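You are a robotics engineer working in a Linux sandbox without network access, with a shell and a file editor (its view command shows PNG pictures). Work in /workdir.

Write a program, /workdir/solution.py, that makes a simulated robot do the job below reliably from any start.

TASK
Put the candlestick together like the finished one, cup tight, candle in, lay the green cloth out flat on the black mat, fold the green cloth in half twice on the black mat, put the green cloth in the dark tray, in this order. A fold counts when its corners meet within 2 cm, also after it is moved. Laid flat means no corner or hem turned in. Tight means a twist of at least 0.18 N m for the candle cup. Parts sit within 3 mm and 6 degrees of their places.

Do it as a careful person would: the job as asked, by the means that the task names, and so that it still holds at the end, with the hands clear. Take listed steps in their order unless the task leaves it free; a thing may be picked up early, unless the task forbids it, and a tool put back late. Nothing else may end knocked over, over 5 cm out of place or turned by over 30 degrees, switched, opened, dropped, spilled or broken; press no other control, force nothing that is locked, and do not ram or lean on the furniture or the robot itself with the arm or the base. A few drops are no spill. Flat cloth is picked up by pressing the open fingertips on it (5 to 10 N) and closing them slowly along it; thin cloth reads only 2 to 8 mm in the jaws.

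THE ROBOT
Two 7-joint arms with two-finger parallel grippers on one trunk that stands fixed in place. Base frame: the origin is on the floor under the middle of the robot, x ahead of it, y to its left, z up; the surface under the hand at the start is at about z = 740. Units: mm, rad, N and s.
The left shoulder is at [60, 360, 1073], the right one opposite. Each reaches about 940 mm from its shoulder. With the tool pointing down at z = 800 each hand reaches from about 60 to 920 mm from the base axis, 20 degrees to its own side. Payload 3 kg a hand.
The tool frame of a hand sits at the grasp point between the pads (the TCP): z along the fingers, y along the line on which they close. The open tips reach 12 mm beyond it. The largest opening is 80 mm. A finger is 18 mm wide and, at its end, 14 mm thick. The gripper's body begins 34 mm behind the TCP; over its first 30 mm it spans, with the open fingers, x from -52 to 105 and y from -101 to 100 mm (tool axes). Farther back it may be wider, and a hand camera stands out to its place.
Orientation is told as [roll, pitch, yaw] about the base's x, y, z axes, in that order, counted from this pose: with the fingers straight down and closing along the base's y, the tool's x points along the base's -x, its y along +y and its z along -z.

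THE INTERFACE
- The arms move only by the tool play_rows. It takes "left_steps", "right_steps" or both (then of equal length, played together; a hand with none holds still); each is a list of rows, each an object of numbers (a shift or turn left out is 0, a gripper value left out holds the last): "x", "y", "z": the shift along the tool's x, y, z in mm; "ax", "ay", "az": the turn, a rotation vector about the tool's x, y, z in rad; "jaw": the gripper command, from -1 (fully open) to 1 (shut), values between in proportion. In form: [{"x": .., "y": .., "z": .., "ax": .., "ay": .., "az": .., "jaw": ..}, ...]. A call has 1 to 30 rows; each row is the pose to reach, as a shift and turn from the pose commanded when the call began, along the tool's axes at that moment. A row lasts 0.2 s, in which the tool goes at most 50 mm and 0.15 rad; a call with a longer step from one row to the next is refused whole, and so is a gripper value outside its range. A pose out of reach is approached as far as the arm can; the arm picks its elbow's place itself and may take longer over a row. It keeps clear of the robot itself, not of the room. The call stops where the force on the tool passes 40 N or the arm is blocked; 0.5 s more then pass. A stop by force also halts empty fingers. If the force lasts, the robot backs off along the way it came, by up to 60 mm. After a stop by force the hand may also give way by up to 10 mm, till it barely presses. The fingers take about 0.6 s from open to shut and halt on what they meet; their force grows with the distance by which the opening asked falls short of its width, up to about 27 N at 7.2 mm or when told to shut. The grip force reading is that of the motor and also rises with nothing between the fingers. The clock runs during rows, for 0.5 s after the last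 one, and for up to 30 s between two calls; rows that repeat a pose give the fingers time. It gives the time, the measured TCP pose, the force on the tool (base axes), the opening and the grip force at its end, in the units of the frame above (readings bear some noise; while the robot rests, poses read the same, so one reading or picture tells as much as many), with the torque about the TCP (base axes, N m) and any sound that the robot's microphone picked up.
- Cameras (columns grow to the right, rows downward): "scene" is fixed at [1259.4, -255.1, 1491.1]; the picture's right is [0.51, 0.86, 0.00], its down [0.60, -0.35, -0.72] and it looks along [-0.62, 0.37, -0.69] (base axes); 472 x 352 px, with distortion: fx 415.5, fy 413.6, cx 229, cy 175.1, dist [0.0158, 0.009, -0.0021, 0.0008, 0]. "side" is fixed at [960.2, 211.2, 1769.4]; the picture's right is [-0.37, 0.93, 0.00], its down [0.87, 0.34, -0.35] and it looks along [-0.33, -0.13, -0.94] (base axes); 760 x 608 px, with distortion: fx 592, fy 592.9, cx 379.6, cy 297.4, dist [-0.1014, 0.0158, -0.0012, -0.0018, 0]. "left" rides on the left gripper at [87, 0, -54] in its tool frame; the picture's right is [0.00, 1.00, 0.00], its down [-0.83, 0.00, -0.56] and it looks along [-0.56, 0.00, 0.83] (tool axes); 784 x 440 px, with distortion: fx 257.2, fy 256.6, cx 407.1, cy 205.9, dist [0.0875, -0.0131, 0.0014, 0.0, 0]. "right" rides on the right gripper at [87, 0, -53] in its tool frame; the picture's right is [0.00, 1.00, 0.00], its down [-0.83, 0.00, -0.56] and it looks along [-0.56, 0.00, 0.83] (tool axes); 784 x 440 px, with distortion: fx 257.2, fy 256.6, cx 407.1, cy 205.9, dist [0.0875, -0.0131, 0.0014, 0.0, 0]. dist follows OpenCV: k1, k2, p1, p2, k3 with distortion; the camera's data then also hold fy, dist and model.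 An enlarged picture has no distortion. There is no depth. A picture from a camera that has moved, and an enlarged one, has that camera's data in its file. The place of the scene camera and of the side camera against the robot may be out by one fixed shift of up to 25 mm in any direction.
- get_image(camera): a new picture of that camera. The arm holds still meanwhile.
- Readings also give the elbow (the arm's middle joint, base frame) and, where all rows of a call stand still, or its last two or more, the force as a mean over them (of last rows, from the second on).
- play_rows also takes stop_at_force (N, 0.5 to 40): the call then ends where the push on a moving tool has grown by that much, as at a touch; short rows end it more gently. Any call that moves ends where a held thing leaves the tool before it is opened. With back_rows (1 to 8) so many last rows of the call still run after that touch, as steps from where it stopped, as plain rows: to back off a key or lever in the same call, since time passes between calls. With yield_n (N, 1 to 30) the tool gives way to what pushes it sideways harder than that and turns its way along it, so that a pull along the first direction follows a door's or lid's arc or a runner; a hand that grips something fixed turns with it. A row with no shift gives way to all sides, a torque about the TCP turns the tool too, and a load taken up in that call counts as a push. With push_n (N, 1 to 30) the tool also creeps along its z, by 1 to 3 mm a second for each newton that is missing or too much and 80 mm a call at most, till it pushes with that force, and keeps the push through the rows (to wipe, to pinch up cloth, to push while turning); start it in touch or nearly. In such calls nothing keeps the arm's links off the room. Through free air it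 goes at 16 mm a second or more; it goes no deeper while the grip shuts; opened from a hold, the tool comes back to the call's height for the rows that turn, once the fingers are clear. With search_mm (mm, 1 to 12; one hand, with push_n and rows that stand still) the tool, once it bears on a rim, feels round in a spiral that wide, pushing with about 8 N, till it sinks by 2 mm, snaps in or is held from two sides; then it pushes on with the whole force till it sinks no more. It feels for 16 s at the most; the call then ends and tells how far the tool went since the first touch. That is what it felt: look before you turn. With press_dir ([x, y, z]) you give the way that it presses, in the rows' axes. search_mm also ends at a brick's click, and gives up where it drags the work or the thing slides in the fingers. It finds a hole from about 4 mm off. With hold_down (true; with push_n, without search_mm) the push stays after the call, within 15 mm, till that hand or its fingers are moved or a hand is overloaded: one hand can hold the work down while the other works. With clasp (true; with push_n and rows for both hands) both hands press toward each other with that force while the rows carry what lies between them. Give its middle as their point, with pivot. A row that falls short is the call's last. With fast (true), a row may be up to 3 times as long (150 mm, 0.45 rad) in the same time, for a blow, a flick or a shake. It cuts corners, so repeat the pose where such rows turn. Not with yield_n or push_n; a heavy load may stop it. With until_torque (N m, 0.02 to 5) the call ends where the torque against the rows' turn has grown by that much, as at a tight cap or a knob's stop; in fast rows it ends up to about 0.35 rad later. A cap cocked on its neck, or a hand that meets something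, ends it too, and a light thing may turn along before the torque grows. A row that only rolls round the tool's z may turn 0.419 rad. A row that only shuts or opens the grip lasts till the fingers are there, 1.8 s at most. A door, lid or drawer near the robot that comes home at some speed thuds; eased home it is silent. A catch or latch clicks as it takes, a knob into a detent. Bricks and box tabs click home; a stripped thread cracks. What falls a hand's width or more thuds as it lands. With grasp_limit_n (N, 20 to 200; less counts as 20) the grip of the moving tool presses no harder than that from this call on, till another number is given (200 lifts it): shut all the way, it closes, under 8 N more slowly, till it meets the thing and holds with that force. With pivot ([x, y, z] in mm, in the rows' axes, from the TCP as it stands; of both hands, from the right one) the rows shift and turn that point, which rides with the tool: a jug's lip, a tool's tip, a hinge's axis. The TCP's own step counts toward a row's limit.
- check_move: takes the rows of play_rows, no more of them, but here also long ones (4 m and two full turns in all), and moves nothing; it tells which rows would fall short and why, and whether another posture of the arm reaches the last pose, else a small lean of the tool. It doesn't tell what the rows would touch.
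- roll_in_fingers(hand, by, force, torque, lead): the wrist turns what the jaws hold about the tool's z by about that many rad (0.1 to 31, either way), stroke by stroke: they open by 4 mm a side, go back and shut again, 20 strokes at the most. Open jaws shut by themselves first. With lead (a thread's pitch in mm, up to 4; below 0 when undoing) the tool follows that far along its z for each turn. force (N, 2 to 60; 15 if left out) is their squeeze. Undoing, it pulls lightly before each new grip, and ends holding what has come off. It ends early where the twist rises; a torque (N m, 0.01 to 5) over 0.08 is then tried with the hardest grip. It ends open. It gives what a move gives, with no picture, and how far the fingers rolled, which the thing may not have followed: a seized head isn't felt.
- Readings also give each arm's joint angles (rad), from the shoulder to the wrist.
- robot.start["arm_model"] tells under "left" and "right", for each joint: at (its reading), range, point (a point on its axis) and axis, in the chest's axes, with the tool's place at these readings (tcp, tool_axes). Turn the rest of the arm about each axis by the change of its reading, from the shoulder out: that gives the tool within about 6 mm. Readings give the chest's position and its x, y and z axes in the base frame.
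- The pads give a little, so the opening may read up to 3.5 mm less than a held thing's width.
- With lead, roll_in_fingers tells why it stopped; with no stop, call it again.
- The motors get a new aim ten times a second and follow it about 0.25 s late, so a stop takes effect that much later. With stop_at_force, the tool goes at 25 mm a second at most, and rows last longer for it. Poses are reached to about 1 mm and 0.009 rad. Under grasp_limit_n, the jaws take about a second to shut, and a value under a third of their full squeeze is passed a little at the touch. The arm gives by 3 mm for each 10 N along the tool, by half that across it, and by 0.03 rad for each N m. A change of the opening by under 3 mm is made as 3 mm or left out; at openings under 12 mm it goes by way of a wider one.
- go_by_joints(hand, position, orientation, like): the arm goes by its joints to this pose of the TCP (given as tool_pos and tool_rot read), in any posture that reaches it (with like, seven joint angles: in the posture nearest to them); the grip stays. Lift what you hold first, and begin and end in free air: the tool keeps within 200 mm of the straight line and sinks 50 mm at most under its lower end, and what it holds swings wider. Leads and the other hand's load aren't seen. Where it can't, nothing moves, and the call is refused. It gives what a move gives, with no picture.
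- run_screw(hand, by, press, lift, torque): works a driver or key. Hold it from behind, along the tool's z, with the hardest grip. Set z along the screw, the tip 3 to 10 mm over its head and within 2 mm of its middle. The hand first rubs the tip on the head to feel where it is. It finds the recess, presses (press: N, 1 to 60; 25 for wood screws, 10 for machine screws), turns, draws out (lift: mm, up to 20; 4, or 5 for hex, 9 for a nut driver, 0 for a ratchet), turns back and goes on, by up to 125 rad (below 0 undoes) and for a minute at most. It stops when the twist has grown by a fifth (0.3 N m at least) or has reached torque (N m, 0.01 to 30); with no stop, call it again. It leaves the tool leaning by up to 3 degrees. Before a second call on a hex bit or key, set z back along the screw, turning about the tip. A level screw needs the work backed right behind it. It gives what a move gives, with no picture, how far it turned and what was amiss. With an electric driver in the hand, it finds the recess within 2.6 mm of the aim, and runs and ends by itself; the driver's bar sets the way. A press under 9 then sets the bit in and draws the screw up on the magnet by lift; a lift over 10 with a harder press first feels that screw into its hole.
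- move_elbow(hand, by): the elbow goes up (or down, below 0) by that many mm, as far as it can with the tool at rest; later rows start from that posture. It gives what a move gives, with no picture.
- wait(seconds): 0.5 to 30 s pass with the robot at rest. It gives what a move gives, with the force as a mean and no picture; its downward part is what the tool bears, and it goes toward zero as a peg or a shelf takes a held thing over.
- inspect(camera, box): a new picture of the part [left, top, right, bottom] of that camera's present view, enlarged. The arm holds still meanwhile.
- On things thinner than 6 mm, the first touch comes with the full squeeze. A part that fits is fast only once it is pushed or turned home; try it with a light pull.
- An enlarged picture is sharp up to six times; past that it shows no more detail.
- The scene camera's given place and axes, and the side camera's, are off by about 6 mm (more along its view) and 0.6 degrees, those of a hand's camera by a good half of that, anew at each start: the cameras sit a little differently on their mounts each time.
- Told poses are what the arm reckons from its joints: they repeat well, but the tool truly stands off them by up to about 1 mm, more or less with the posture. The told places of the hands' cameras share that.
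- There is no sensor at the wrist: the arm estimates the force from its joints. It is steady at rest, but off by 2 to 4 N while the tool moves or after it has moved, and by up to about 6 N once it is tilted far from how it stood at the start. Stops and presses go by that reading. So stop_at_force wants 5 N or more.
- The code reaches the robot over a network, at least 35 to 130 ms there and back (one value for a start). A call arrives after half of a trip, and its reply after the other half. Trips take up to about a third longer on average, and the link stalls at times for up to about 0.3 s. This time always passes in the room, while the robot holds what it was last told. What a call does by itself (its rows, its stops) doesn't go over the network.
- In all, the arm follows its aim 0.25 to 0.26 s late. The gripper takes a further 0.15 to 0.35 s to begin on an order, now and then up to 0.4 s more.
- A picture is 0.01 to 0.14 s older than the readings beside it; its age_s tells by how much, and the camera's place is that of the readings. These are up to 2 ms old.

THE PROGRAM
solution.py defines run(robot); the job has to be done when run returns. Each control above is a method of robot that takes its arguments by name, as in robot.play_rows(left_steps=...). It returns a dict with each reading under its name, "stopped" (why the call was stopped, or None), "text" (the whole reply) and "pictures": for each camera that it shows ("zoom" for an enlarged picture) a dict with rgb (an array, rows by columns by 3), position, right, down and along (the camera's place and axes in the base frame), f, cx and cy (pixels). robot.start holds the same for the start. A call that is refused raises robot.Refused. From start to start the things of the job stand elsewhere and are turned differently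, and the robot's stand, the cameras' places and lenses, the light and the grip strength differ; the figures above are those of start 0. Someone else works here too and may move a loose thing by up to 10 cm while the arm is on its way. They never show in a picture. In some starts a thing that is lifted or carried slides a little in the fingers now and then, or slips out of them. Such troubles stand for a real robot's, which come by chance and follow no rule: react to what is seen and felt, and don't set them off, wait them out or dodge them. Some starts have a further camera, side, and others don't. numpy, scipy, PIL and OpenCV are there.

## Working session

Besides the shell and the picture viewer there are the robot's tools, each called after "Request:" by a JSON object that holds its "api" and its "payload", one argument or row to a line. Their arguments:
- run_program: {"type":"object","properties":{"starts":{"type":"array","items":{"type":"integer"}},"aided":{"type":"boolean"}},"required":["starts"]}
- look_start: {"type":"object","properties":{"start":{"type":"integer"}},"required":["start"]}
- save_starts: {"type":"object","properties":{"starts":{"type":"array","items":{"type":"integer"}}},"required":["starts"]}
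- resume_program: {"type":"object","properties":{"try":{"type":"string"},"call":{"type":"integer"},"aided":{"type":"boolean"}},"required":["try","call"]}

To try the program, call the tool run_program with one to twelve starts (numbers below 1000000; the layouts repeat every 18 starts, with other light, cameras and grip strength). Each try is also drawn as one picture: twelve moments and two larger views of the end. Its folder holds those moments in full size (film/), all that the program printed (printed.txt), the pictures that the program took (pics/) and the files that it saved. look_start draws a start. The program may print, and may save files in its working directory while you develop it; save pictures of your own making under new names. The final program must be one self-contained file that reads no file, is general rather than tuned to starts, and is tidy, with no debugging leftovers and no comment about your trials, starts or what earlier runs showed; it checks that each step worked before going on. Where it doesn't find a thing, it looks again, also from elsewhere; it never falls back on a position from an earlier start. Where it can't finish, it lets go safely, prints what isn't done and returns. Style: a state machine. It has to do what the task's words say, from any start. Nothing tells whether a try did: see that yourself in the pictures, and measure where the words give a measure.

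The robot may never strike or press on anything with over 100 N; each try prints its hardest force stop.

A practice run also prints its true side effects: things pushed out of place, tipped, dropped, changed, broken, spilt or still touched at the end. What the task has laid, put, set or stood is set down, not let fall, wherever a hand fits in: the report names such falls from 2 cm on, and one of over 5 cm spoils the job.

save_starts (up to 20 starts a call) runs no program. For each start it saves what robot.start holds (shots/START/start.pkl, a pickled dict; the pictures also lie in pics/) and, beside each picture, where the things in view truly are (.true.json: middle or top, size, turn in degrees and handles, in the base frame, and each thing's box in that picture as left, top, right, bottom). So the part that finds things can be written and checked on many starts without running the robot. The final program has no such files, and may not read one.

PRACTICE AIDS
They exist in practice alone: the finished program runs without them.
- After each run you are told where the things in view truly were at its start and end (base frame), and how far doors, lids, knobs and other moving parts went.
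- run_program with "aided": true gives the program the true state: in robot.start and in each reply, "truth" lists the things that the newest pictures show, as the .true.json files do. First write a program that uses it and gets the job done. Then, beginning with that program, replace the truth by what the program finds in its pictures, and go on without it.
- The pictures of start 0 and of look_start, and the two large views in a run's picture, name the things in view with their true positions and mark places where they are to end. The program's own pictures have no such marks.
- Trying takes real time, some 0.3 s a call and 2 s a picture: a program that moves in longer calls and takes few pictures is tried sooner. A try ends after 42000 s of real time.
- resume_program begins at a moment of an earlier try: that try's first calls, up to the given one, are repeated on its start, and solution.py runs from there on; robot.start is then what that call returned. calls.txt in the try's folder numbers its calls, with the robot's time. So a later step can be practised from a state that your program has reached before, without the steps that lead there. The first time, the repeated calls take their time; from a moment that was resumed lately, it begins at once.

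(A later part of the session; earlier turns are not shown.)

```bash
cd /workdir; sed -n 1,330p src/60_candlestick.py
```

```text
# ---------------------------------------------------------------------------------------------------------------
# The candlestick
# ---------------------------------------------------------------------------------------------------------------

@dataclass
class Grasp:
    pose: Pose
    opening: float
    width: float  # that the fingers should find
    righting: np.ndarray = dataclasses.field(default_factory=lambda: np.zeros(2))  # the lean it can take off a part
    merit: float = 0.0
    room: float = 0.0


class CandlestickWork:
    """Stands the foot clear of the mat and builds on it, all with the right hand."""

    SEAT = {BALL: 28.0, STEM: 54.0, COLLAR: 104.0, PAN: 120.0, CUP: 131.0, CANDLE: 146.0}  # over the table
    LOOK = 215.0  # the TCP's height over the table when it locates a part
    PALM = 31.0  # the rod may reach this far into the hand
    THREAD = 24.0  # the cup turns this far before it begins to get tight
    PRESS = 20.0  # on the cup: it lets the foot stand a twist of 0.3 N m before it turns along
    TWIST = 0.21

    def __init__(self, bench):
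        self.bench, self.arms = bench, bench.arms
        self.stances = {}  # of the foot and the loose parts
        self.stack = []  # what is on the foot
        self.held = None
        self.load = np.zeros((0, 3))  # the held part's rings, in the tool frame
        self.width = 0.0
        self.over_foot = None  # the part that would land on the foot if it slipped now
        self.foot_placed = False
        self.screwed = 0.0
        self.tight = False

    @property
    def hand(self):
        return self.arms.aim["right"]

    def holds(self):
        return abs(self.arms.width("right") - self.width) < 3.0

    def check_hold(self):
        if self.held and not self.holds():
            raise Setback("the " + self.held.name + " slipped out of the fingers")

    def move(self, *poses, **options):
        stopped = self.arms.move("right", *poses, **options)
        self.check_hold()
        if stopped:
            raise Setback("the right hand was stopped")

    # Where the parts are -----------------------------------------------------------------------------------------

    def shape(self, part):
        """The foot's outline takes in the brass that is on it."""
        steps = list(part.profile)
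        for upper in [upper for upper in self.stack if part is FOOT and upper.colour is brass]:
            raised = [(self.SEAT[upper] + height, radius) for height, radius in upper.profile]
            steps += [step for step in raised if step[0] >= steps[-1][0] and step != steps[-1]]
        return dataclasses.replace(part, profile=tuple(steps))

    def note(self, part, place, lean=(0.0, 0.0)):
        """Keep a part's stance, and the room that it takes up."""
        stance = self.stances[part] = Stance(self.shape(part), self.bench.spot(place), lean)
        if stance.tilt:
            top = stance.points[..., 2].max() - self.bench.table_z
            heights = np.linspace(0.2, 0.8, math.ceil(part.height / 15.0)) * part.height
            self.bench.standing[part.name] = [(stance.on_axis(height)[:2], part.radius + 2.0, top) for height in heights]
            return
        profile = stance.part.profile
        cylinders = [(max(low[1], high[1]), high[0]) for low, high in zip(profile, profile[1:])]
        if part is FOOT:
            cylinders += [(ROD_RADIUS, ROD_TOP)] + [(CANDLE.radius, self.SEAT[CANDLE] + WICK_TOP)] * (CANDLE in self.stack)
        if part is CANDLE:
            cylinders.append((2.0, WICK_TOP))
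        self.bench.standing[part.name] = [(stance.place, radius, top) for radius, top in cylinders
                                          if not any(wider >= radius and taller > top for wider, taller in cylinders)]

    def forget(self, part):
        self.stances.pop(part, None)
        self.bench.standing.pop(part.name, None)

    def find(self):
        """Look for the foot and the loose parts, also from other places if need be."""
        wanted = {self.shape(part): part for part in PARTS if part not in self.stack}
        for shift in ((0.0, 0.0), (0.0, 130.0), (-30.0, -60.0)):
            found = find_parts(self.bench.look_beside_mat(shift), list(wanted), self.bench.table_z)
            for shape, stance in found.items():
                self.note(wanted[shape], stance.place, stance.lean)
            missing = [part for shape, part in wanted.items() if shape not in found]
            if not missing:
                self.over_foot = None
                return
        if missing != [self.over_foot]:
            raise Setback("not to be seen: " + ", ".join(part.name for part in missing))
        self.seat(self.over_foot)

    def sight(self, part, reach, any_way_up=False):
        """Locate a part in an enlarged picture from where the hand is.  Tells how far off it was."""
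        stance = self.stances[part]
        view = self.arms.zoom("right", stance.points.reshape(-1, 1, 3) + (reach + 5.0) * SQUARE)
        fit, seen = (locate_any_way_up([view], stance.part, stance.spot, reach) if any_way_up
                     else locate([view], stance, reach))
        if fit < 0.45:
            raise Setback("the " + part.name + " is not where it was")
        self.note(part, seen.place, seen.lean)
        return norm(seen.place - stance.place)

    def sight_from_above(self, part, pose):
        for _ in range(3):
            before = self.stances[part].place
            self.travel(pose)
            if self.sight(part, 14.0, True) < 5.0:
                return
            pose = pose.moved(at(self.stances[part].place - before, 0.0))
        raise Setback("the " + part.name + " does not stay in its place")

    def true_up_camera(self):
        """Seen from opposite sides the foot must be in one place: that tells the camera's error at this range."""
        views = []
        here = Pose(self.stances[FOOT].spot + self.LOOK * UP, self.hand.yaw)
        turned = [here.turned(turn) for turn in (-math.pi, math.pi, -2.5, 2.5)]
        for pose in (here, max(turned, key=lambda pose: yaw_allowed("right", pose))):
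            self.sight_from_above(FOOT, pose)
            views.append((self.stances[FOOT].place, self.arms.pose("right").axes))
        (first, first_axes), (second, second_axes) = views
        error = np.linalg.solve((first_axes - second_axes)[:2, :2], first - second)
        if norm(error) < 3.0:
            shift = at(second_axes[:2, :2] @ error, 0.0)
            self.arms.camera_error["right"][:3] -= self.arms.lens("right").told_axes.T @ shift
            self.note(FOOT, second - shift[:2])

    # Choosing a grasp --------------------------------------------------------------------------------------------

    def leaning_poses(self, point, ahead, tilts, opening):
        """Poses that lean one way and close level on a point, raised a little if the table demands it."""
        ground = self.bench.spot(point)[2]
        highest = max(point[2], ground + 10.0) + 7.5
        low = heading("right", point) + YAW_RANGE["right"][0]
        for flip, tilt in itertools.product((0.0, math.pi), tilts):
            pose = Pose(point, low + (ahead + flip - low) % (2 * math.pi), tilt * way(ahead))
            pose = pose.at_height(max(point[2], self.bench.resting(pose, opening, ground, 1.2).point[2]))
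            if pose.point[2] < highest and yaw_allowed("right", pose) and reach_left("right", pose) >= 0.0:
                yield pose

    def standing_grasps(self, stance):
        """From straight above if the arm reaches that far, else leaning outward as little as may be."""
        part, out = stance.part, heading("right", stance.place)
        point = stance.on_axis(part.grip)
        poses = [Pose(point, out + turn) for turn in np.arange(*YAW_RANGE["right"], 0.17)]
        if reach_left("right", poses[0]) < 6.0:
            poses = [pose.moved(at(-4.0 * pose.lean, 0.0)) for turn in (0.0, -0.2, 0.2, -0.45, 0.45)
                     for pose in self.leaning_poses(point, out + turn, np.arange(0.1, 0.82, 0.05), 40.0)]
        return [Grasp(pose, part.width + spare, part.width, merit=0.2 * spare + 6.0 * min(pose.axes[2, 0], 0.0)
                      - (0.5 * norm(pose.lean) or 0.8 * abs(pose.yaw - self.hand.yaw)))
                for pose in poses for spare in (20.0, 12.0)]

    def fallen_grasps(self, stance):
        """Best across the axis and leaning toward the bottom, for then the hand can right the part by leaning back."""
        part, bottom = stance.part, angle_of(stance.lean)
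        height, width = part.waist
        if stance.tilt > 3.0:
            ways = [(angle, height, width, 0.0, True) for angle in np.arange(0.0, 6.2, 0.39)]
        else:
            ways = [(bottom + back + skew, height, width, skew, not skew and (part.reversible or not back))
                    for back in (0.0, math.pi) for skew in (0.0, -0.4, 0.4, -0.75, 0.75)]
            ways += [(bottom + side, part.height / 2, part.height, 0.2, False)
                     for side in (-ON_SIDE, ON_SIDE) if part.height < 60.0]
        grasps = []
        for ahead, height, width, skew, rights in ways:
            opening = min(width + 16.0 + 0.6 * part.height * abs(skew), 80.0)
            tilts = (0.0, 0.2, 0.4, 0.6, 0.8) + (0.44, 0.47, 0.5, 0.53, 0.56, 0.7, 0.85) * rights
            for pose in self.leaning_poses(stance.on_axis(height), ahead, tilts, opening):
                turn = self.righting(stance, pose, way(ahead), opening) if rights else 0.0
                merit = 9.0 * turn - 6.0 * abs(skew) - max(norm(pose.lean), turn - norm(pose.lean))
                grasps.append(Grasp(pose, opening, width, turn * way(ahead), merit))
        return grasps

    def righting(self, stance, pose, ahead, opening):
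        """How much of a quarter turn the hand can give a part and still set it down; nought if too little."""
        load = (stance.points - pose.point) @ pose.axes
        for turn in np.arange(min(stance.tilt, ON_SIDE), ON_SIDE - stance.part.slack - 0.01, -0.04):
            after = Pose(np.zeros(3), pose.yaw, pose.lean - turn * ahead)
            if self.bench.resting(after, opening, after.place(load)[..., 2].min(), 1.0).point[2] <= 0.0:
                return turn
        return 0.0

    def grasps(self, stance, ignore=()):
        """The grasps of a part, best first: with room all round."""
        grasps = self.fallen_grasps(stance) if stance.tilt else self.standing_grasps(stance)
        for grasp in grasps:
            grasp.room = self.bench.room_for("right", grasp.pose, grasp.opening, (stance.part.name, *ignore))
            grasp.merit += (min(grasp.room, 14.0) - 30.0 * (grasp.room < 4.0)
                            + 0.3 * min(reach_left("right", grasp.pose), 10.0))
        if not grasps:
            raise Setback("the " + stance.part.name + " is out of reach")
        return sorted(grasps, key=lambda grasp: -grasp.merit)

    # Moving the parts --------------------------------------------------------------------------------------------

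    def travel(self, goal, opening=None):
        """Up, across and down to a pose, no higher than is needed to keep the hand and its load clear of things."""
        bench, start = self.bench, self.hand
        width = max(self.arms.width("right"), opening or 0.0)
        load = self.load.reshape(-1, 3)[::2]
        count = math.ceil(max(norm((goal.point - start.point)[:2]) / 25.0, start.angle_to(goal) / 0.25)) + 1
        level = max(start.point[2], goal.point[2])
        for z in [*np.arange(level, bench.table_z + bench.CRUISE, 25.0), max(level, bench.table_z + bench.CRUISE)]:
            across = [start.blend(goal, share).at_height(z) for share in np.linspace(0.0, 1.0, count + 1)]
            swept = (np.r_[hand_points(pose, width), forearm_points("right", pose), pose.place(load)] for pose in across)
            if all(bench.room(points) >= 12.0 and points[:, 2].min() > bench.table_z + 10.0 for points in swept):
                break
        step = 32.0 if self.held else 40.0
        path = [drawn_in("right", pose.at_height(z), 0.0) for pose in (start, goal)] + [goal]
        if abs(goal.yaw - start.yaw) > 0.6 and norm(path[1].point - path[0].point) < 8.0:
            self.move(path.pop(0), step=step, width=opening)
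            self.arms.roll("right", goal.yaw - self.hand.yaw)
        moves = [pose for before, pose in zip([self.hand] + path, path)
                 if norm(pose.point - before.point) + pose.angle_to(before) > 1e-3]
        if moves:
            self.move(*moves, step=step, width=opening)

    def choose_grasp(self, part):
        for grasp in self.grasps(self.stances[part])[:12]:
            above = grasp.pose.moved(UP * 60.0)
            if grasp.room >= 2.0 and (not self.stances[part].tilt or self.arms.can_follow({"right": [above, grasp.pose]})):
                return grasp
        raise Setback("there is no room to grasp the " + part.name)

    def look_pose(self, part, grasp):
        """From where the camera sees a part well, on the way to a grasp."""
        pose, table_z = grasp.pose, self.bench.table_z
        upright = Pose(at(pose.point, table_z + self.LOOK), pose.yaw)
        if reach_left("right", upright) > 6.0:
            return upright
        return pose.at_height(table_z + self.bench.CRUISE).moved(at(-250.0 * pose.lean, 0.0))

    def pick(self, part):
        """Look at the part from above and once more from close by, then take it."""
        arms = self.arms
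        before, grasp = self.stances[part], self.choose_grasp(part)
        arms.jaws(grasp.opening, "right")
        self.sight_from_above(part, self.look_pose(part, grasp))
        stance = self.stances[part]
        if stance.tilt or before.tilt or norm(stance.place - before.place) > 3.0:
            grasp = self.choose_grasp(part)
        else:
            grasp.pose = grasp.pose.moved(stance.spot - before.spot)
        top = stance.points[..., 2].max() if stance.tilt else stance.spot[2] + {FOOT: ROD_TOP, CANDLE: WICK_TOP}.get(part, part.height)
        self.travel(grasp.pose.at_height(self.hand.point[2]), grasp.opening)
        self.move(grasp.pose.at_height(top + TIP + 12.0))
        if self.sight(part, 8.0) > 4.5:
            raise Setback("the " + part.name + " was moved")
        arms.move("right", grasp.pose, step=5.0, stop_at_force=9.0)
        if self.hand.point[2] > grasp.pose.point[2] + 2.5:
            raise Setback("the fingers came down on something")
        if not grasp.pose.lean.any() and not stance.tilt:
            arms.centre("right", np.zeros(3), stance.place)
        arms.jaws(0.0, "right", grasp_limit_n=200.0)
        self.width = arms.width("right")
        if not -4.0 < self.width - grasp.width < (18.0 if stance.tilt else 4.0):
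            self.let_go(grasp.opening)
            raise Setback("the fingers missed the " + part.name)
        pose = arms.pose("right")
        gripped = stance.on_axis(part.waist[0] if stance.tilt else part.grip)
        self.held, self.load = part, (stance.points - pose.point) @ pose.axes
        self.load[..., 1] -= pose.axes[:, 1] @ (gripped - pose.point)
        self.forget(part)
        self.move(self.hand.moved(UP * 12.0), step=12.0)
        return grasp

    def over(self, place, height, pose=None):
        """The pose, turned like a given one or the present one, that has the held part at a height over a place."""
        low, high = heading("right", place) + np.array(YAW_RANGE["right"])
        pose = pose or self.hand.swung(np.clip(self.hand.yaw, low - 0.05, high + 0.05) - self.hand.yaw)
        points = self.load @ pose.axes.T
        return pose.to(self.bench.spot(place) + height * UP - at(points.mean((0, 1)), points[..., 2].min()))

    def let_go(self, opening):
        self.arms.jaws(opening, "right")
        self.held, self.load = None, np.zeros((0, 3))
        self.arms.move("right", self.hand.moved(UP * 30.0), step=15.0)
        self.move(self.hand.at_height(max(self.hand.point[2] + 20.0, self.bench.table_z + self.LOOK)))

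    def lean_of_load(self, pose):
        """The held part's lean, were the hand in this pose."""
        bottom = unit(pose.axes @ (self.load[0] - self.load[-1]).mean(0))
        bottom *= -1.0 if self.held.reversible and bottom[2] > 0.7 else 1.0
        tilt = math.acos(np.clip(-bottom[2], -1.0, 1.0))
        nearest = min((0.0, *self.held.falls), key=lambda rest: abs(rest - tilt) - 0.2 * (rest == 0.0))
        return nearest * way(angle_of(bottom))

    def ways_down(self, turned, fallen, suits, wish, enough):
        """Places for the held part and poses of the hand that fit there, best first."""
        bench, part = self.bench, self.held
        radius = max(part.radius, part.height / 2) + 15.0 if fallen else part.radius
        swings = [turned.swung(angle) for angle in sorted(np.arange(-4.8, 4.9, 0.4), key=abs)] if fallen else [None]
        tried = np.zeros((0, 2))
        for place in bench.free_places(radius, wish, enough):
            near = 480.0 < norm(place - SHOULDER["right"][:2]) < 775.0
            if not near or np.any(np.linalg.norm(tried - place, axis=1) < 18.0) or not suits(place):
                continue
            tried = np.r_[tried, [place]]
            for pose in (self.over(place, 0.0, swing) for swing in swings):
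                outward = pose.lean @ way(heading("right", place)) >= 0.5 * norm(pose.lean) - 0.3
                if (outward and (yaw_allowed("right", pose) or not fallen) and reach_left("right", pose) >= 5.0
                        and bench.room_for("right", pose, min(self.width + 18.0, 80.0)) >= 10.0):
                    yield place, pose

    def set_down(self, righting=(0.0, 0.0), suits=lambda place: True, wish=None, enough=45.0):
        """Put the held part down where it can be grasped well, having turned it toward upright as told."""
        part, arms = self.held, self.arms
        shoulder = SHOULDER["right"][:2]
        turned = Pose(self.hand.point, self.hand.yaw, self.hand.lean - righting)
        fallen = bool(norm(righting) or self.lean_of_load(turned).any())
        if wish is None:
            wish = shoulder + (640.0 if fallen else 700.0) * unit(self.hand.point[:2] - shoulder)

        def will_do(place, pose):
            stance = Stance(part, self.bench.spot(place), self.lean_of_load(pose))
            grasp = self.grasps(stance)[0]
            return (grasp.room >= 10.0 and (not stance.tilt or grasp.righting.any())
                    and (not fallen or arms.can_follow({"right": [pose.moved(UP * 60.0), pose]})))

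        options = list(itertools.islice(self.ways_down(turned, fallen, suits, wish, enough), 60))
        if not options:
            raise Setback("there is no free place for the " + part.name)
        place, pose = next((option for option in options if will_do(*option)), options[0])
```

```bash
cd /workdir; sed -n 330,499p src/60_candlestick.py
```

```text
        place, pose = next((option for option in options if will_do(*option)), options[0])
        self.travel(self.over(place, 14.0, pose))
        arms.move("right", self.over(place, 4.0), step=5.0, stop_at_force=9.0)
        arms.move("right", self.over(place, -1.5), step=1.5, stop_at_force=6.0)
        self.note(part, arms.pose("right").place(self.load).mean((0, 1)), self.lean_of_load(self.hand))
        self.let_go(min(self.width + 18.0, 80.0))
        if fallen:
            self.find()

    def clear_way(self, part):
        """Move aside a part that leaves no room to grasp this one."""
        stance = self.stances[part]
        if self.grasps(stance)[0].room >= 4.0:
            return
        for other in [other for other in self.stances if other not in (part, FOOT)]:
            grasp = self.grasps(stance, (other.name,))[0]
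            if grasp.room >= 4.0:
                taken = KDTree(hand_points(grasp.pose, grasp.opening)[:, :2])
                self.set_down(self.pick(other).righting, lambda place: taken.query(place)[0] > other.radius + 30.0)
                return

    def take(self, part):
        """Get a part upright into the upright hand, fetching it nearer and righting it first if need be."""
        for _ in range(6):
            self.clear_way(part)
            grasp = self.pick(part)
            if not grasp.pose.lean.any() and not self.lean_of_load(self.hand).any():
                return
            self.set_down(grasp.righting)
        raise Setback("the " + part.name + " could not be taken upright")

    def put_back(self):
        """After a setback: what the hand still holds is put on the table."""
        if self.held and self.holds():
            self.bench.rise("right")
            self.set_down()
        self.held, self.load = None, np.zeros((0, 3))
        self.arms.jaws(min(self.arms.width("right") + 16.0, 80.0), "right")
        self.bench.rise("right")

    # Building ----------------------------------------------------------------------------------------------------

    def suits_foot(self, place, room=15.0):
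        """Whether the finished candlestick would be out of the way of the work on the mat, with room round it."""
        bench = self.bench
        poses = [Pose(at(place, bench.table_z + 140.0), yaw) for yaw in np.arange(0.0, 6.2, 0.7)]
        return (bench.mat.outside(place) > 155.0 + 5.0 * room and place[1] < bench.mat.centre[1]
                and all(bench.room_for("right", pose, 50.0, (FOOT.name,)) >= room for pose in poses))

    def foot_stands_clear(self):
        """Once the collar is on, the foot cannot be carried by its rod any more and has to do where it is."""
        return self.foot_placed and (COLLAR in self.stack or self.suits_foot(self.stances[FOOT].place, 4.0))

    def stand_foot(self):
        self.take(FOOT)
        self.set_down(suits=self.suits_foot, wish=self.bench.mat.centre + [-150.0, -480.0], enough=20.0)
        self.true_up_camera()
        self.foot_placed = True

    def bottom(self):
        """How high the held part's bottom is over the foot's."""
        return self.arms.pose("right").place(self.load[0].mean(0))[2] - self.stances[FOOT].spot[2]

    def lower(self, entry, end, deep):
        """Lower the held part onto the rod or into the cup, feeling for the way in where it stays on the rim."""
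        arms, self.over_foot = self.arms, self.held
        self.sight_from_above(FOOT, self.over(self.stances[FOOT].place, max(self.LOOK - self.held.grip, entry + 20.0)))
        place = self.stances[FOOT].place
        self.move(self.over(place, entry + 10.0), step=30.0)
        arms.centre("right", self.load[0].mean(0), place)
        if self.sight(FOOT, 6.0) > 3.5:
            raise Setback("the foot was moved")
        self.note(FOOT, place)
        for feeling in ({}, {}, {"search_mm": 5.0}, {"search_mm": 5.0}):
            arms.move("right", self.hand.moved(UP * (end - self.bottom())), step=4.0, stop_at_force=7.0)
            self.check_hold()
            if self.bottom() < deep:
                return
            arms.play({"right": [self.hand] * 2}, push_n=7.0, **feeling)
        raise Setback("the " + self.held.name + " did not go in")

    def seat(self, part):
        """From now on the part belongs to the foot."""
        self.forget(part)
        self.stack.append(part)
        self.held = self.over_foot = None
        self.note(FOOT, self.stances[FOOT].place)

    def thread(self, part):
        """Slide a part down the rod as far as the hand can follow it."""
        self.take(part)
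        end = max(self.SEAT[part] - 2.0, ROD_TOP - self.PALM - part.grip)
        self.lower(ROD_TOP, end, min(end + 12.0, ROD_TOP - 11.0))
        self.seat(part)
        self.let_go(part.width + 18.0)

    def yaw_range(self):
        return heading("right", self.stances[FOOT].place) + np.array(YAW_RANGE["right"])

    def set_on_cup(self):
        """Set the cup on the rod's thread and give it a first turn."""
        self.take(CUP)
        self.travel(Pose(self.stances[FOOT].spot + self.LOOK * UP, self.yaw_range()[1]))
        self.lower(ROD_TOP, self.SEAT[CUP] - 2.0, ROD_TOP - 3.5)
        self.seat(CUP)
        self.turn_cup(2 * math.pi, self.PRESS)
        self.let_go(CUP.width + 18.0)

    def grip_cup(self):
        """Take the cup anew, with the wrist wound back."""
        arms, high = self.arms, self.yaw_range()[1]
        arms.jaws(CUP.width + 20.0, "right")
        self.sight_from_above(FOOT, Pose(self.stances[FOOT].spot + self.LOOK * UP, high))
        self.move(Pose(self.stances[FOOT].spot + (self.SEAT[CUP] + CUP.grip + 2.0) * UP, high), step=15.0)
        arms.centre("right", np.zeros(3), self.stances[FOOT].place)
        arms.jaws(0.0, "right")
        if abs(arms.width("right") - CUP.width) > 4.0:
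            raise Setback("the fingers missed the cup")

    def turn_cup(self, angle, press):
        """Turn the cup under pressure, no farther than the wrist goes."""
        arms, before = self.arms, self.hand.yaw
        if arms.force("right")[2] < press - 6.0:
            arms.play({"right": [self.hand] * 4}, push_n=press)
        arms.roll("right", max(-angle, self.yaw_range()[0] - before), 0.3, push_n=press)
        self.screwed += before - self.hand.yaw

    def twist_cup(self):
        """Turn the cup on in small steps under pressure.  Tells whether the twist shows it to be tight."""
        lowest = self.stances[FOOT].spot[2] + self.SEAT[CUP] + CUP.grip - 8.0
        twists = []
        while self.hand.yaw > self.yaw_range()[0] + 0.2 and self.hand.point[2] > lowest:
            self.turn_cup(0.2, self.PRESS)
            twists.append(self.arms.twist("right"))
            if len(twists) >= 5 and np.mean(twists[-5:]) > self.TWIST:
                return True
        return len(twists) >= 3 and np.mean(twists[-3:]) > self.TWIST

    def tighten_cup(self):
        for _ in range(12):
            self.grip_cup()
            if self.screwed < self.THREAD - 0.5:
                self.turn_cup(self.THREAD - self.screwed, 6.0)
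            else:
                self.tight = self.twist_cup()
            self.let_go(CUP.width + 20.0)
            if self.tight:
                return
        raise Setback("the cup does not get tight")

    def put_in_candle(self):
        self.take(CANDLE)
        self.lower(self.SEAT[CUP] + CUP.height, self.SEAT[CANDLE] - 2.0, self.SEAT[CANDLE] + 10.0)
        self.arms.play({"right": [self.hand] * 6}, push_n=15.0)
        self.seat(CANDLE)
        self.let_go(CANDLE.width + 18.0)

    def check_candle(self):
        """The candle must be seen standing on the foot's axis, as deep as the cup lets it."""
        hidden = self.SEAT[CUP] + CUP.height - self.SEAT[CANDLE]
        profile = tuple((max(height - hidden, 0.0), radius) for height, radius in CANDLE.profile)
        for yaw in (self.hand.yaw, 0.0, 1.5):
            self.sight_from_above(FOOT, Pose(self.stances[FOOT].spot + self.bench.CRUISE * UP, yaw))
            seated = Stance(dataclasses.replace(CANDLE, profile=profile),
                            self.stances[FOOT].spot + (self.SEAT[CANDLE] + hidden) * UP)
            fit, seen = locate([self.arms.zoom("right", seated.points.reshape(-1, 1, 3) + 12.0 * SQUARE)], seated, 8.0)
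            if fit > 0.4 and norm(seen.place - seated.place) < 4.5:
                return
        self.over_foot = self.stack.pop()
        raise Setback("the candle does not stand in the cup")
```

```bash
cd /workdir; cat src/70_cloth.py
```

```text
# ---------------------------------------------------------------------------------------------------------------
# The cloth
# ---------------------------------------------------------------------------------------------------------------

@dataclass
class Grip:
    """Where a hand pinches: one fingertip on the cloth, the other just outside its edge."""
    pose: Pose
    inward: np.ndarray
    opening: float
    cost: float


class ClothWork:
    """Spreads, folds and puts away the cloth, judging each step by a picture from above."""

    OPENING = 44.0
    OUTSIDE = 5.0  # from the outer fingertip to the cloth's edge
    INSET = 14.0  # from the middle of the fingers to the hem beside them
    PRESS = 7.0
    TUCK = 48.0  # a pinch at an edge takes up this much of the cloth
    FOLD_OPENING = 50.0
    STOW_OPENING = 54.0

    def __init__(self, bench):
        self.bench, self.arms = bench, bench.arms
        self.let_go = []  # (place, corner likeness) of what the hands held last
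        self.missed = []  # grips that closed on nothing
        self.areas = []
        self.turn_over = False  # whether the cloth has to be turned over before it is laid out again

    def seen_from(self, hand, middle, size=None):
        """The cloth in a picture from above a place, enlarged to a square of the given size; None if it does not show."""
        bench, z = self.bench, self.bench.mat_z + 4.0
        bench.park(*(other for other in HANDS if other != hand))
        bench.cruise(hand, bench.overhead(hand, middle - [15.0, 0.0], 400.0 if size else 470.0), width=80.0)
        view = self.arms.zoom(hand, at(middle, z) + size / 2 * SQUARE) if size else self.arms.look(hand)
        return Shape.seen_in(view, z, middle)

    def look(self, hand, middle, size):
        """The cloth from above: enlarged if it lies where it is expected, else wherever wider views show it."""
        shape = self.seen_from(hand, middle, size)
        if shape and shape.whole:
            return shape
        for hand, middle in ((hand, (middle + shape.centre) / 2 - [10.0, 0.0] if shape else middle),
                             ("left", self.bench.tray.centre), ("right", self.bench.mat.centre - [100.0, 200.0])):
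            if shape := self.seen_from(hand, middle):
                return shape
        raise Setback("the green cloth is not to be seen")

    # Pinching ----------------------------------------------------------------------------------------------------

    def grips_at(self, hand, middle, inward, opening):
        """The ways in which a hand can close along a direction at a place."""
        bench, grips = self.bench, []
        tips = middle + np.outer([-1, 1], inward) * (opening / 2 + 7.0)
        if not bench.grid.lookup(bench.top, tips, False).all():
            return grips
        ground = max(bench.spot(tip)[2] for tip in tips)
        for yaw in wrap(angle_of(inward) - math.pi / 2) + math.pi * np.arange(-2, 3):
            outward = way(yaw) * math.copysign(1.0, way(yaw) @ way(heading(hand, middle)))
            for tilt in np.arange(0.0, 0.55, 0.05):
                pose = Pose(at(middle, ground + TIP), yaw, tilt * outward)
                if yaw_allowed(hand, pose) and reach_left(hand, pose) > 5.0:
                    pose = bench.resting(pose, opening, ground)
                    if all(bench.room_for(hand, pose, width) >= 5.0 for width in (opening, opening / 2, 0.0)):
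                        again = sum(norm(old.pose.point - pose.point) < 35.0 and old.inward @ inward > 0.9
                                    for old in self.missed)
                        grips.append(Grip(pose, inward, opening, tilt + 0.5 * again))
                    break
        return grips

    def grips_on(self, hand, shape, tip):
        """Pinches at a tip.  They close along the threads, for a fold across them can leave a kink."""
        start = tip.point + self.INSET * math.sqrt(2) * tip.inward
        opening = self.OPENING + min(16.0, 8.0 * sum(norm(old.pose.point[:2] - start) < 40.0 for old in self.missed))
        grips = []
        for angle in shape.weave(start) + math.pi / 2 * np.arange(4):
            inward = way(angle)
            if inward @ tip.inward > 0.4:
                edge = next((d for d in range(1, 36) if not shape.covers(start - d * inward)), 36)
                middle = start + (opening / 2 - edge - self.OUTSIDE) * inward
                if shape.covers(middle + (opening / 2 + 5.0) * inward):
                    grips += self.grips_at(hand, middle, inward, opening)
        return grips

    def approach(self, grips):
        """The way to the grips: one hand after the other at cruising height, then down together."""
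        above = {hand: self.bench.aloft(hand, grip.pose.point, grip.pose.yaw) for hand, grip in grips.items()}
        down = {hand: [grip.pose.moved(UP * 80.0), grip.pose.moved(UP * 14.0)] for hand, grip in grips.items()}
        return above, down

    def can_reach(self, grips, then=()):
        above, down = self.approach(grips)
        arms, bench = self.arms, self.bench
        if len(grips) == 2:
            turned = bench.parking("left", above["left"].yaw)
            paths = {"left": [arms.aim["left"], turned, above["left"]], "right": [above["right"]] * 3}
        elif "left" in grips:
            paths = {"left": [arms.aim["left"], above["left"]], "right": [bench.parking("right")] * 2}
            down["right"] = [bench.parking("right")] * 2
        else:
            paths = {"right": [above["right"]]}
        return arms.can_follow({hand: path + down[hand] + [poses[hand] for poses in then]
                                for hand, path in paths.items()})

    def pinch(self, grips):
        arms, bench = self.arms, self.bench
        above, down = self.approach(grips)
        if "right" not in grips:
            bench.park("right")
        for hand in sorted(grips, reverse=True):
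            bench.cruise(hand, above[hand], width=grips[hand].opening)
        if arms.follow(down) or arms.fell_short:
            raise Setback("the way down to the cloth was blocked")
        self.close_on(grips)

    def close_on(self, grips):
        """Press the open fingertips on the cloth, close them slowly along it and lift a little."""
        arms = self.arms
        arms.follow({hand: [grip.pose.moved(UP * 5.0)] for hand, grip in grips.items()}, step=10.0)
        shares = np.array([1.0, 1.0, 1.0, 1.0, 0.75, 0.5, 0.0])
        arms.play({hand: [arms.aim[hand]] * len(shares) for hand in grips},
                  {hand: shares * grip.opening for hand, grip in grips.items()}, push_n=self.PRESS, grasp_limit_n=200.0)
        arms.jaws(0.0, *grips)
        arms.follow({hand: [arms.aim[hand].moved(UP * 25.0)] for hand in grips}, step=13.0)
        empty = [grip for hand, grip in grips.items() if not self.holds(hand)]
        if empty:
            self.missed += empty
            self.release(grips)
            raise Setback("the fingers closed on nothing")
        self.missed = []

    def holds(self, hand):
        return 0.4 < self.arms.width(hand) < 25.0

    def release(self, hands, z=None, hover=4.0, widest=56.0, stroke=(0.0, 0.0, 8.0)):
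        """Set down what the hands hold, open them as far as there is room, stroke away and lift them off."""
        arms, bench = self.arms, self.bench
        z = bench.mat_z if z is None else z
        low = {hand: bench.resting(arms.aim[hand], widest, z, hover) for hand in hands}
        opening = next((width for width in np.arange(widest, 16.0, -8.0)
                        if all(bench.room_for(hand, pose, width) >= 5.0 for hand, pose in low.items())), 16.0)
        arms.follow({hand: [pose] for hand, pose in low.items()}, step=12.0)
        arms.jaws(opening, *hands)
        ends = {hand: self.reaching(hand, pose.point + stroke, pose.yaw) for hand, pose in low.items()}
        ends = {hand: end.at_height(max(end.point[2], bench.resting(end, opening, z, hover).point[2]))
                for hand, end in ends.items()}
        arms.follow({hand: [end, end.moved(UP * 12.0), end.moved(UP * 50.0)] for hand, end in ends.items()}, step=15.0)
        bench.rise(*hands)

    def carry(self, paths, step=30.0):
        stopped = self.arms.follow(paths, step=step)
        if not all(self.holds(hand) for hand in paths):
            raise Setback("the cloth slipped out of the fingers")
        if stopped:
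            stopped = self.arms.follow({hand: path[-1:] for hand, path in paths.items()}, step=step)
        if stopped or not all(self.holds(hand) for hand in paths):
            raise Setback("the hands were stopped while they carried the cloth")

    def reaching(self, hand, point, yaw):
        """The pose nearest to upright at a point, or as near to the point as the arm gets with the hand off the mat."""
        point = np.array(point, float)
        while (pose := within_reach(hand, point, yaw, most=0.95)) is None:
            point[0] -= 4.0
        return pose.at_height(max(point[2], self.bench.resting(pose, 0.0, self.bench.mat_z + 3.0).point[2]))

    # Spreading ---------------------------------------------------------------------------------------------------

    def trail(self, hand):
        """Let the cloth hang from one hand, then draw it across the mat so that its lowest corner trails."""
        bench, here = self.bench, self.arms.aim[hand]
        ends = {"left": [(-175, -150), (65, 105)], "right": [(-165, 175), (25, -125)]}[hand]
        start, end = bench.mat.centre + np.array(ends, float)
        low, high = np.array(YAW_RANGE[hand]) + sorted((heading(hand, start), heading(hand, end)), reverse=True)
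        yaw = float(np.clip(here.yaw, low, high))
        way_points = [at(here.point, bench.mat_z + 220.0), at(start, bench.mat_z + 400.0)]
        self.carry({hand: [self.reaching(hand, point, yaw) for point in way_points]}, 44.0)
        way_points = [at(start + 0.25 * (end - start), bench.mat_z + 340.0), at(end, bench.mat_z + 40.0)]
        self.carry({hand: [self.reaching(hand, point, yaw) for point in way_points]})
        self.release([hand], hover=10.0)
        return end

    def shake_out(self, shape, tips):
        """With one hand: from a true corner if one shows, else from the tip that hung lowest, else from the middle."""
        self.areas, self.turn_over = [], False
        origin = self.let_go[0][0] if self.let_go else shape.centre
        reach = max((norm(tip.point - origin) for tip in tips), default=0.0)
        choices = [(grip.cost - 1.5 * max(tip.likeness - 0.4, 0) - norm(tip.point - origin) / reach
                    + (0.3 if hand == "right" else 0.0) + 0.02 * abs(grip.pose.yaw - self.arms.aim[hand].yaw),
                    hand, grip, tip) for tip in tips for hand in HANDS for grip in self.grips_on(hand, shape, tip)]
        free = self.bench.grid.lookup(self.bench.top & (self.bench.padded[2][1] < 0), shape.grid.xy, False)
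        depth = ndimage.distance_transform_edt(shape.mask & free)
        middle = shape.grid.xy[np.unravel_index(np.argmax(depth), depth.shape)]
        choices += [(0.2 + grip.cost, hand, grip, Tip(middle, way(0.0), np.eye(2), 0.0)) for hand in HANDS for turn in (0, 1)
                    for grip in self.grips_at(hand, middle, way(shape.weave(middle) + turn * math.pi / 2), 64.0)]
        for _, hand, grip, tip in sorted(choices, key=lambda choice: choice[0])[:10]:
            if self.can_reach({hand: grip}):
                self.pinch({hand: grip})
                self.let_go = [(self.trail(hand), tip.likeness)]
                return
        raise Setback("no part of the cloth can be pinched")

    def line(self, x, height, span, yaws):
        """Both hands side by side over the mat."""
        middle = self.bench.mat.centre[1] - 12.0 + max(0.0, span - 290.0) / 4
        poses = {hand: self.reaching(hand, (x, middle + side * span / 2, self.bench.mat_z + height), yaws[hand])
                 for hand, side in zip(HANDS, (1, -1))}
        x = min(pose.point[0] for pose in poses.values())
        return {hand: self.reaching(hand, (x, *pose.point[1:]), pose.yaw) for hand, pose in poses.items()}

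    def carry_both(self, lines, step=30.0):
        self.carry({hand: [poses[hand] for poses in lines] for hand in HANDS}, step)

    def hanging(self, grips):
        """The yaws and the span with which both hands first hold up the cloth."""
        across = (grips["left"].pose.point - grips["right"].pose.point)[:2]
        turn = wrap(math.pi / 2 - angle_of(across))
        return {hand: grip.pose.yaw + turn for hand, grip in grips.items()}, norm(across) - 8.0

    def pair_up(self, shape, pairs):
        """Grips for both hands on the best pair of tips that they can take together; the pairs come with a cost."""
        options = functools.cache(lambda hand, k: self.grips_on(hand, shape, tips[k]))
        tips = [tip for _, left, right in pairs for tip in (left, right)]
        number = {id(tip): k for k, tip in enumerate(tips)}
        choices = []
        for cost, left, right in sorted(pairs, key=lambda pair: pair[0])[:14]:
            across = unit(left.point - right.point)
            for both in itertools.product(options("left", number[id(left)]), options("right", number[id(right)])):
                askew = sum(0.15 * abs(grip.inward @ across) - 0.05 * side * grip.pose.axes[:2, 0] @ across
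                            for grip, side in zip(both, (1, -1)))
                choices.append((cost + askew + both[0].cost + both[1].cost, dict(zip(HANDS, both)), (left, right)))
        asked = 0
        for _, grips, chosen in sorted(choices, key=lambda choice: choice[0]):
            yaws, span = self.hanging(grips)
            lines = [self.line(self.bench.mat.centre[0] + x, 330.0, span, yaws) for x in (-150.0, 60.0)]
            opening = max(grip.opening for grip in grips.values())
            if (all(yaw_allowed(hand, pose) for poses in lines for hand, pose in poses.items())
                    and gap_between_hands({hand: grip.pose for hand, grip in grips.items()}, opening) > 18.0
                    and gap_between_hands(lines[0], 0.0) > 18.0):
                if self.can_reach(grips, lines[:1]):
                    return grips, chosen
                asked += 1
                if asked > 10:
                    break
        return None, None

    def stretch(self, x, most, yaws):
        """Move the hands apart till the cloth between them is taut.  Tells the span that leaves it just slack."""
        arms = self.arms

        def span():
            return arms.pose("left").point[1] - arms.pose("right").point[1]

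        before = span()
        for _ in range(2):
            stopped = arms.follow({hand: [pose] for hand, pose in self.line(x, 330.0, most, yaws).items()},
                                  step=5.0, stop_at_force=5.0)
            if not all(self.holds(hand) for hand in HANDS):
                raise Setback("the cloth slipped out of the fingers")
            if not stopped or span() > min(before + 8.0, CLOTH_SIDE - 2 * self.INSET - 10.0):
                break
        return span() - 6.0 * bool(stopped)

    @property
    def before_table(self):
        return self.bench.mat.corners()[:, 0].min() - 80.0

    def spread(self, grips, tips):
        """Hold the cloth up with both hands, stretch it and lay it down.

        Two corners of one hem are laid down toward the robot, which leaves the cloth flat.  Anything else is drawn
        in over the table's edge, which strokes out the corners that hang free and leaves them within reach."""
        arms, bench = self.arms, self.bench
        middle, out = bench.mat.centre[0], self.before_table
        self.pinch(grips)
        yaws, span = self.hanging(grips)
        lifted = {hand: self.reaching(hand, at(grip.pose.point, bench.mat_z + 170.0), grip.pose.yaw)
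                  for hand, grip in grips.items()}
        self.carry_both([lifted, self.line(middle - 100.0, 330.0, span, yaws)], 40.0)
        span = self.stretch(middle - 100.0, CLOTH_SIDE + 50.0, yaws)
        hem = min(tip.likeness for tip in tips) > 0.45 and abs(span - (CLOTH_SIDE - 2 * self.INSET)) < 20.0
        self.turn_over = hem and not self.turn_over
        near = bench.mat.corners()[[0, 3], 0].max() + 14.0
        if self.turn_over:
            end = near + self.TUCK
            self.carry_both([self.line(end + 295.0, 290.0, span, yaws)], 30.0)
            stops = ((265, 245), (205, 205), (50, 62), (0, 24))
            self.carry_both([self.line(end + x, height, span, yaws) for x, height in stops], 35.0)
            self.release(HANDS, widest=40.0, hover=5.0, stroke=(-45.0, 0.0, 2.0))
        else:
            end = near + CLOTH_SIDE - self.TUCK + 22.0
            self.carry_both([self.line(out, 330.0, span, yaws)], 30.0)
            stops = ((out, 120), (out + 90, 80), (end - 40, 40), (end, 26))
            self.carry_both([self.line(x, height, span, yaws) for x, height in stops], 35.0)
            self.release(HANDS, widest=32.0, hover=6.0, stroke=(45.0, 0.0, 2.0))
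        self.let_go = [(arms.aim[hand].point[:2], tip.likeness) for hand, tip in zip(HANDS, tips)]

    def pairs(self, shape, tips):
        """Pairs of places to hold the cloth up by, with their costs: the best are the two ends of one hem."""
        def worth(tip):
            return max([tip.likeness] + [0.75 * was for place, was in self.let_go if norm(place - tip.point) < 50.0])

        def along_side(tip, other):
            return float((tip.sides @ unit(other.point - tip.point)).max() > 0.95) * min(1.0, worth(tip) + 0.3)

        couples = [(-worth(one) - worth(other), one, other) for one, other in itertools.combinations(tips, 2)]
        couples += [(-1.2 * tip.likeness, tip, end) for tip in tips if tip.likeness > 0.6 for end in shape.hem_ends(tip)]
        pairs = []
        for cost, one, other in couples:
            length = norm(one.point - other.point)
            cost += max(0.0, CLOTH_SIDE - length) / 250.0 + 0.8 * (length > CLOTH_SIDE + 35.0)
            cost -= 0.25 * (along_side(one, other) + along_side(other, one))
            for left, right in ((one, other), (other, one)):
                across = unit(left.point - right.point)
                if length > 150.0 and across[1] > -0.25:
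                    pairs.append((cost + 0.15 * (1 - across[1]), left, right))
        return pairs

    def open_further(self, shape):
        """One step toward a flat cloth."""
        tips = shape.tips()
        share = shape.area / CLOTH_SIDE ** 2
        self.areas.append(share)
        stalled = len(self.areas) > 3 and max(self.areas[-3:]) < min(0.75, max(self.areas[:-3]) + 0.03)
        if share > 0.27 and not stalled:
            grips, chosen = self.pair_up(shape, self.pairs(shape, tips))
            if grips:
                return self.spread(grips, chosen)
        self.shake_out(shape, tips)

    def smooth(self, shape, corners, layers):
        """Stroke these corners outward with shut fingers and press them down, for they keep a curl otherwise."""
        arms, bench = self.arms, self.bench
        points = shape.meeting_points()[0][corners]
        for hand, side in (("right", -1), ("left", 1)):
            mine = points[side * (points[:, 1] - bench.mat.centre[1] + 70.0) > 0]
            for number, corner in enumerate(mine):
                inward, ground = unit(shape.centre - corner), bench.spot(corner)[2]
                end = self.reaching(hand, at(corner + 14.0 * inward, ground + TIP), heading(hand, corner) - side * 3.0)
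                end = bench.resting(end.moved(at(-TIP * end.lean, 0.0)), 0.0, ground, 3.0 + 2.0 * layers)
                start = end.moved(at(45.0 * inward, 0.0))
                if number == 0:
                    bench.park(*(other for other in HANDS if other != hand))
                    bench.cruise(hand, bench.aloft(hand, start.point, start.yaw), width=0.0)
                if min(bench.room_for(hand, pose, 0.0) for pose in (start, end)) >= 4.0:
                    if (arms.move(hand, start.moved(UP * 45.0)) or arms.move(hand, start, end, step=12.0)
                            or arms.play({hand: [arms.aim[hand]] * 4}, push_n=self.PRESS)):
                        raise Setback("the way to a corner of the cloth was blocked")
                    arms.move(hand, end.moved(UP * 45.0), step=25.0)

    def put_down(self):
        """After a setback: whatever a hand still holds is laid on the mat."""
        holding = [hand for hand in HANDS if self.holds(hand)]
        high = [hand for hand in holding if self.arms.aim[hand].point[2] > self.bench.mat_z + 70.0]
        if len(holding) == 1 and high:
            self.bench.park(*(hand for hand in HANDS if hand not in holding))
            self.let_go = [(self.trail(holding[0]), 0.0)]
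        elif holding:
            self.release(holding, hover=15.0)

    # Folding -----------------------------------------------------------------------------------------------------

    def draw_in(self, yaws, places, end):
        """Lift the cloth by its middle line, so that its halves hang together, and draw it in over the table's edge."""
        bench, out = self.bench, self.before_table
        self.carry({hand: [self.reaching(hand, at(self.arms.aim[hand].point, bench.mat_z + 185.0), self.arms.aim[hand].yaw)]
                    for hand in yaws}, 25.0)
        for stops, step in ((((out, 185),), 30.0), (((out, 75), (out + 90, 55), (end, 30)), 20.0)):
            self.carry({hand: [self.reaching(hand, (x, places[hand], bench.mat_z + height), yaws[hand])
                               for x, height in stops] for hand in yaws}, step)

    def fold_first(self, shape):
        """Both hands take the middles of the side hems."""
        near_right, far_right, far_left, near_left = shape.corners()
        middles = {"left": (near_left + far_left) / 2, "right": (near_right + far_right) / 2}
        across = unit(middles["left"] - middles["right"])
        options = []
        for hand, side in zip(HANDS, (1, -1)):
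            edge = next(d for d in range(-25, 100) if shape.covers(middles[hand] - side * d * across))
            middle = middles[hand] - side * (edge + 16.0) * across
            options.append(sorted(self.grips_at(hand, middle, left_of(across), self.FOLD_OPENING),
                                  key=lambda grip: abs(grip.pose.yaw + side * math.pi / 2)))
        for both in itertools.product(*options):
            grips = dict(zip(HANDS, both))
            if self.can_reach(grips):
                self.pinch(grips)
                yaws, span = self.hanging(grips)
                x, y = self.bench.mat.centre - [22.0, 5.0]
                self.draw_in(yaws, {"left": y + span / 2 + 4.0, "right": y - span / 2 - 4.0}, x)
                return self.release(HANDS, hover=15.0, widest=32.0, stroke=(25.0, 0.0, 8.0))
        raise Setback("the side hems cannot be pinched")

    def left_grip(self, middle, inward, opening):
        grips = self.grips_at("left", middle, inward, opening)
        for grip in sorted(grips, key=lambda grip: grip.cost + abs(grip.pose.yaw)):
            if self.can_reach({"left": grip}):
                return grip
        raise Setback("the folded cloth cannot be pinched")

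    def take_strip(self, shape):
        """Take both layers of the strip in its middle.  Tells the yaw at which the strip runs along y.

        There the fingers would raise the upper layer alone, so they first raise a ridge where the layers are joined."""
        arms = self.arms
        _, right, left, _ = shape.corners()
        along = unit(left - right)
        edge = self.left_grip((left + right) / 2 + 16.0 * left_of(along), along, self.FOLD_OPENING)
        middle = Grip(edge.pose.moved(at((CLOTH_SIDE / 4 - 16.0) * left_of(along), 0.0)), along, self.OPENING, 0.0)
        self.pinch({"left": edge})
        arms.move("left", edge.pose.moved(UP * 6.0), step=10.0)
        arms.jaws(middle.opening, "left")
        arms.move("left", edge.pose.moved(UP * 16.0), middle.pose.moved(UP * 16.0), step=20.0)
        self.close_on({"left": middle})
        return middle.pose.yaw - angle_of(along) + math.pi / 2

    def fold_second(self, shape):
        """The left hand draws the strip in like the first fold, then round to the left, so that this fold faces the tray."""
        bench, radius = self.bench, 110.0
        yaw = self.take_strip(shape)
        turn = bench.mat.centre + [np.clip(bench.tray.centre[0] - bench.mat.centre[0], -15.0, 45.0) - 5.0 - radius, 25.0]
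        self.draw_in({"left": yaw - math.pi / 2}, {"left": turn[1] - radius}, turn[0])
        curve = [Pose(at(turn + radius * way(angle), bench.mat_z + 30.0), yaw + angle)
                 for angle in np.linspace(-math.pi / 2, 0.0, 7)[1:]]
        self.carry({"left": curve + [curve[-1].moved([0.0, 95.0, -2.0])]}, 16.0)
        self.release(["left"], hover=16.0, widest=32.0, stroke=(0.0, 15.0, 10.0))

    def stow(self, shape):
        """The left hand takes the packet by its last fold and draws it over the rim into the tray."""
        bench, tray = self.bench, self.bench.tray
        _, _, far, near = shape.corners()
        inward = left_of(unit(near - far))
        grip = self.left_grip((far + near) / 2 + (self.STOW_OPENING / 2 - self.OUTSIDE) * inward, inward, self.STOW_OPENING)
        self.pinch({"left": grip})
        yaw = grip.pose.yaw + wrap(angle_of(-tray.axes[1]) - angle_of(inward))
        rim = -tray.size[1] / 2
        end = rim + 30.0 + CLOTH_SIDE / 2 - self.TUCK
        for stops in (((rim - 25.0, 62.0), (rim + 45.0, 62.0)), ((end - 20.0, 45.0), (end, 34.0))):
            self.carry({"left": [self.reaching("left", at(tray.place([0.0, along]), bench.mat_z + height), yaw)
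                                 for along, height in stops]}, 15.0)
        self.release(["left"], z=bench.table_z + TRAY_FLOOR, hover=16.0, widest=24.0, stroke=at(20.0 * tray.axes[1], 10.0))
```

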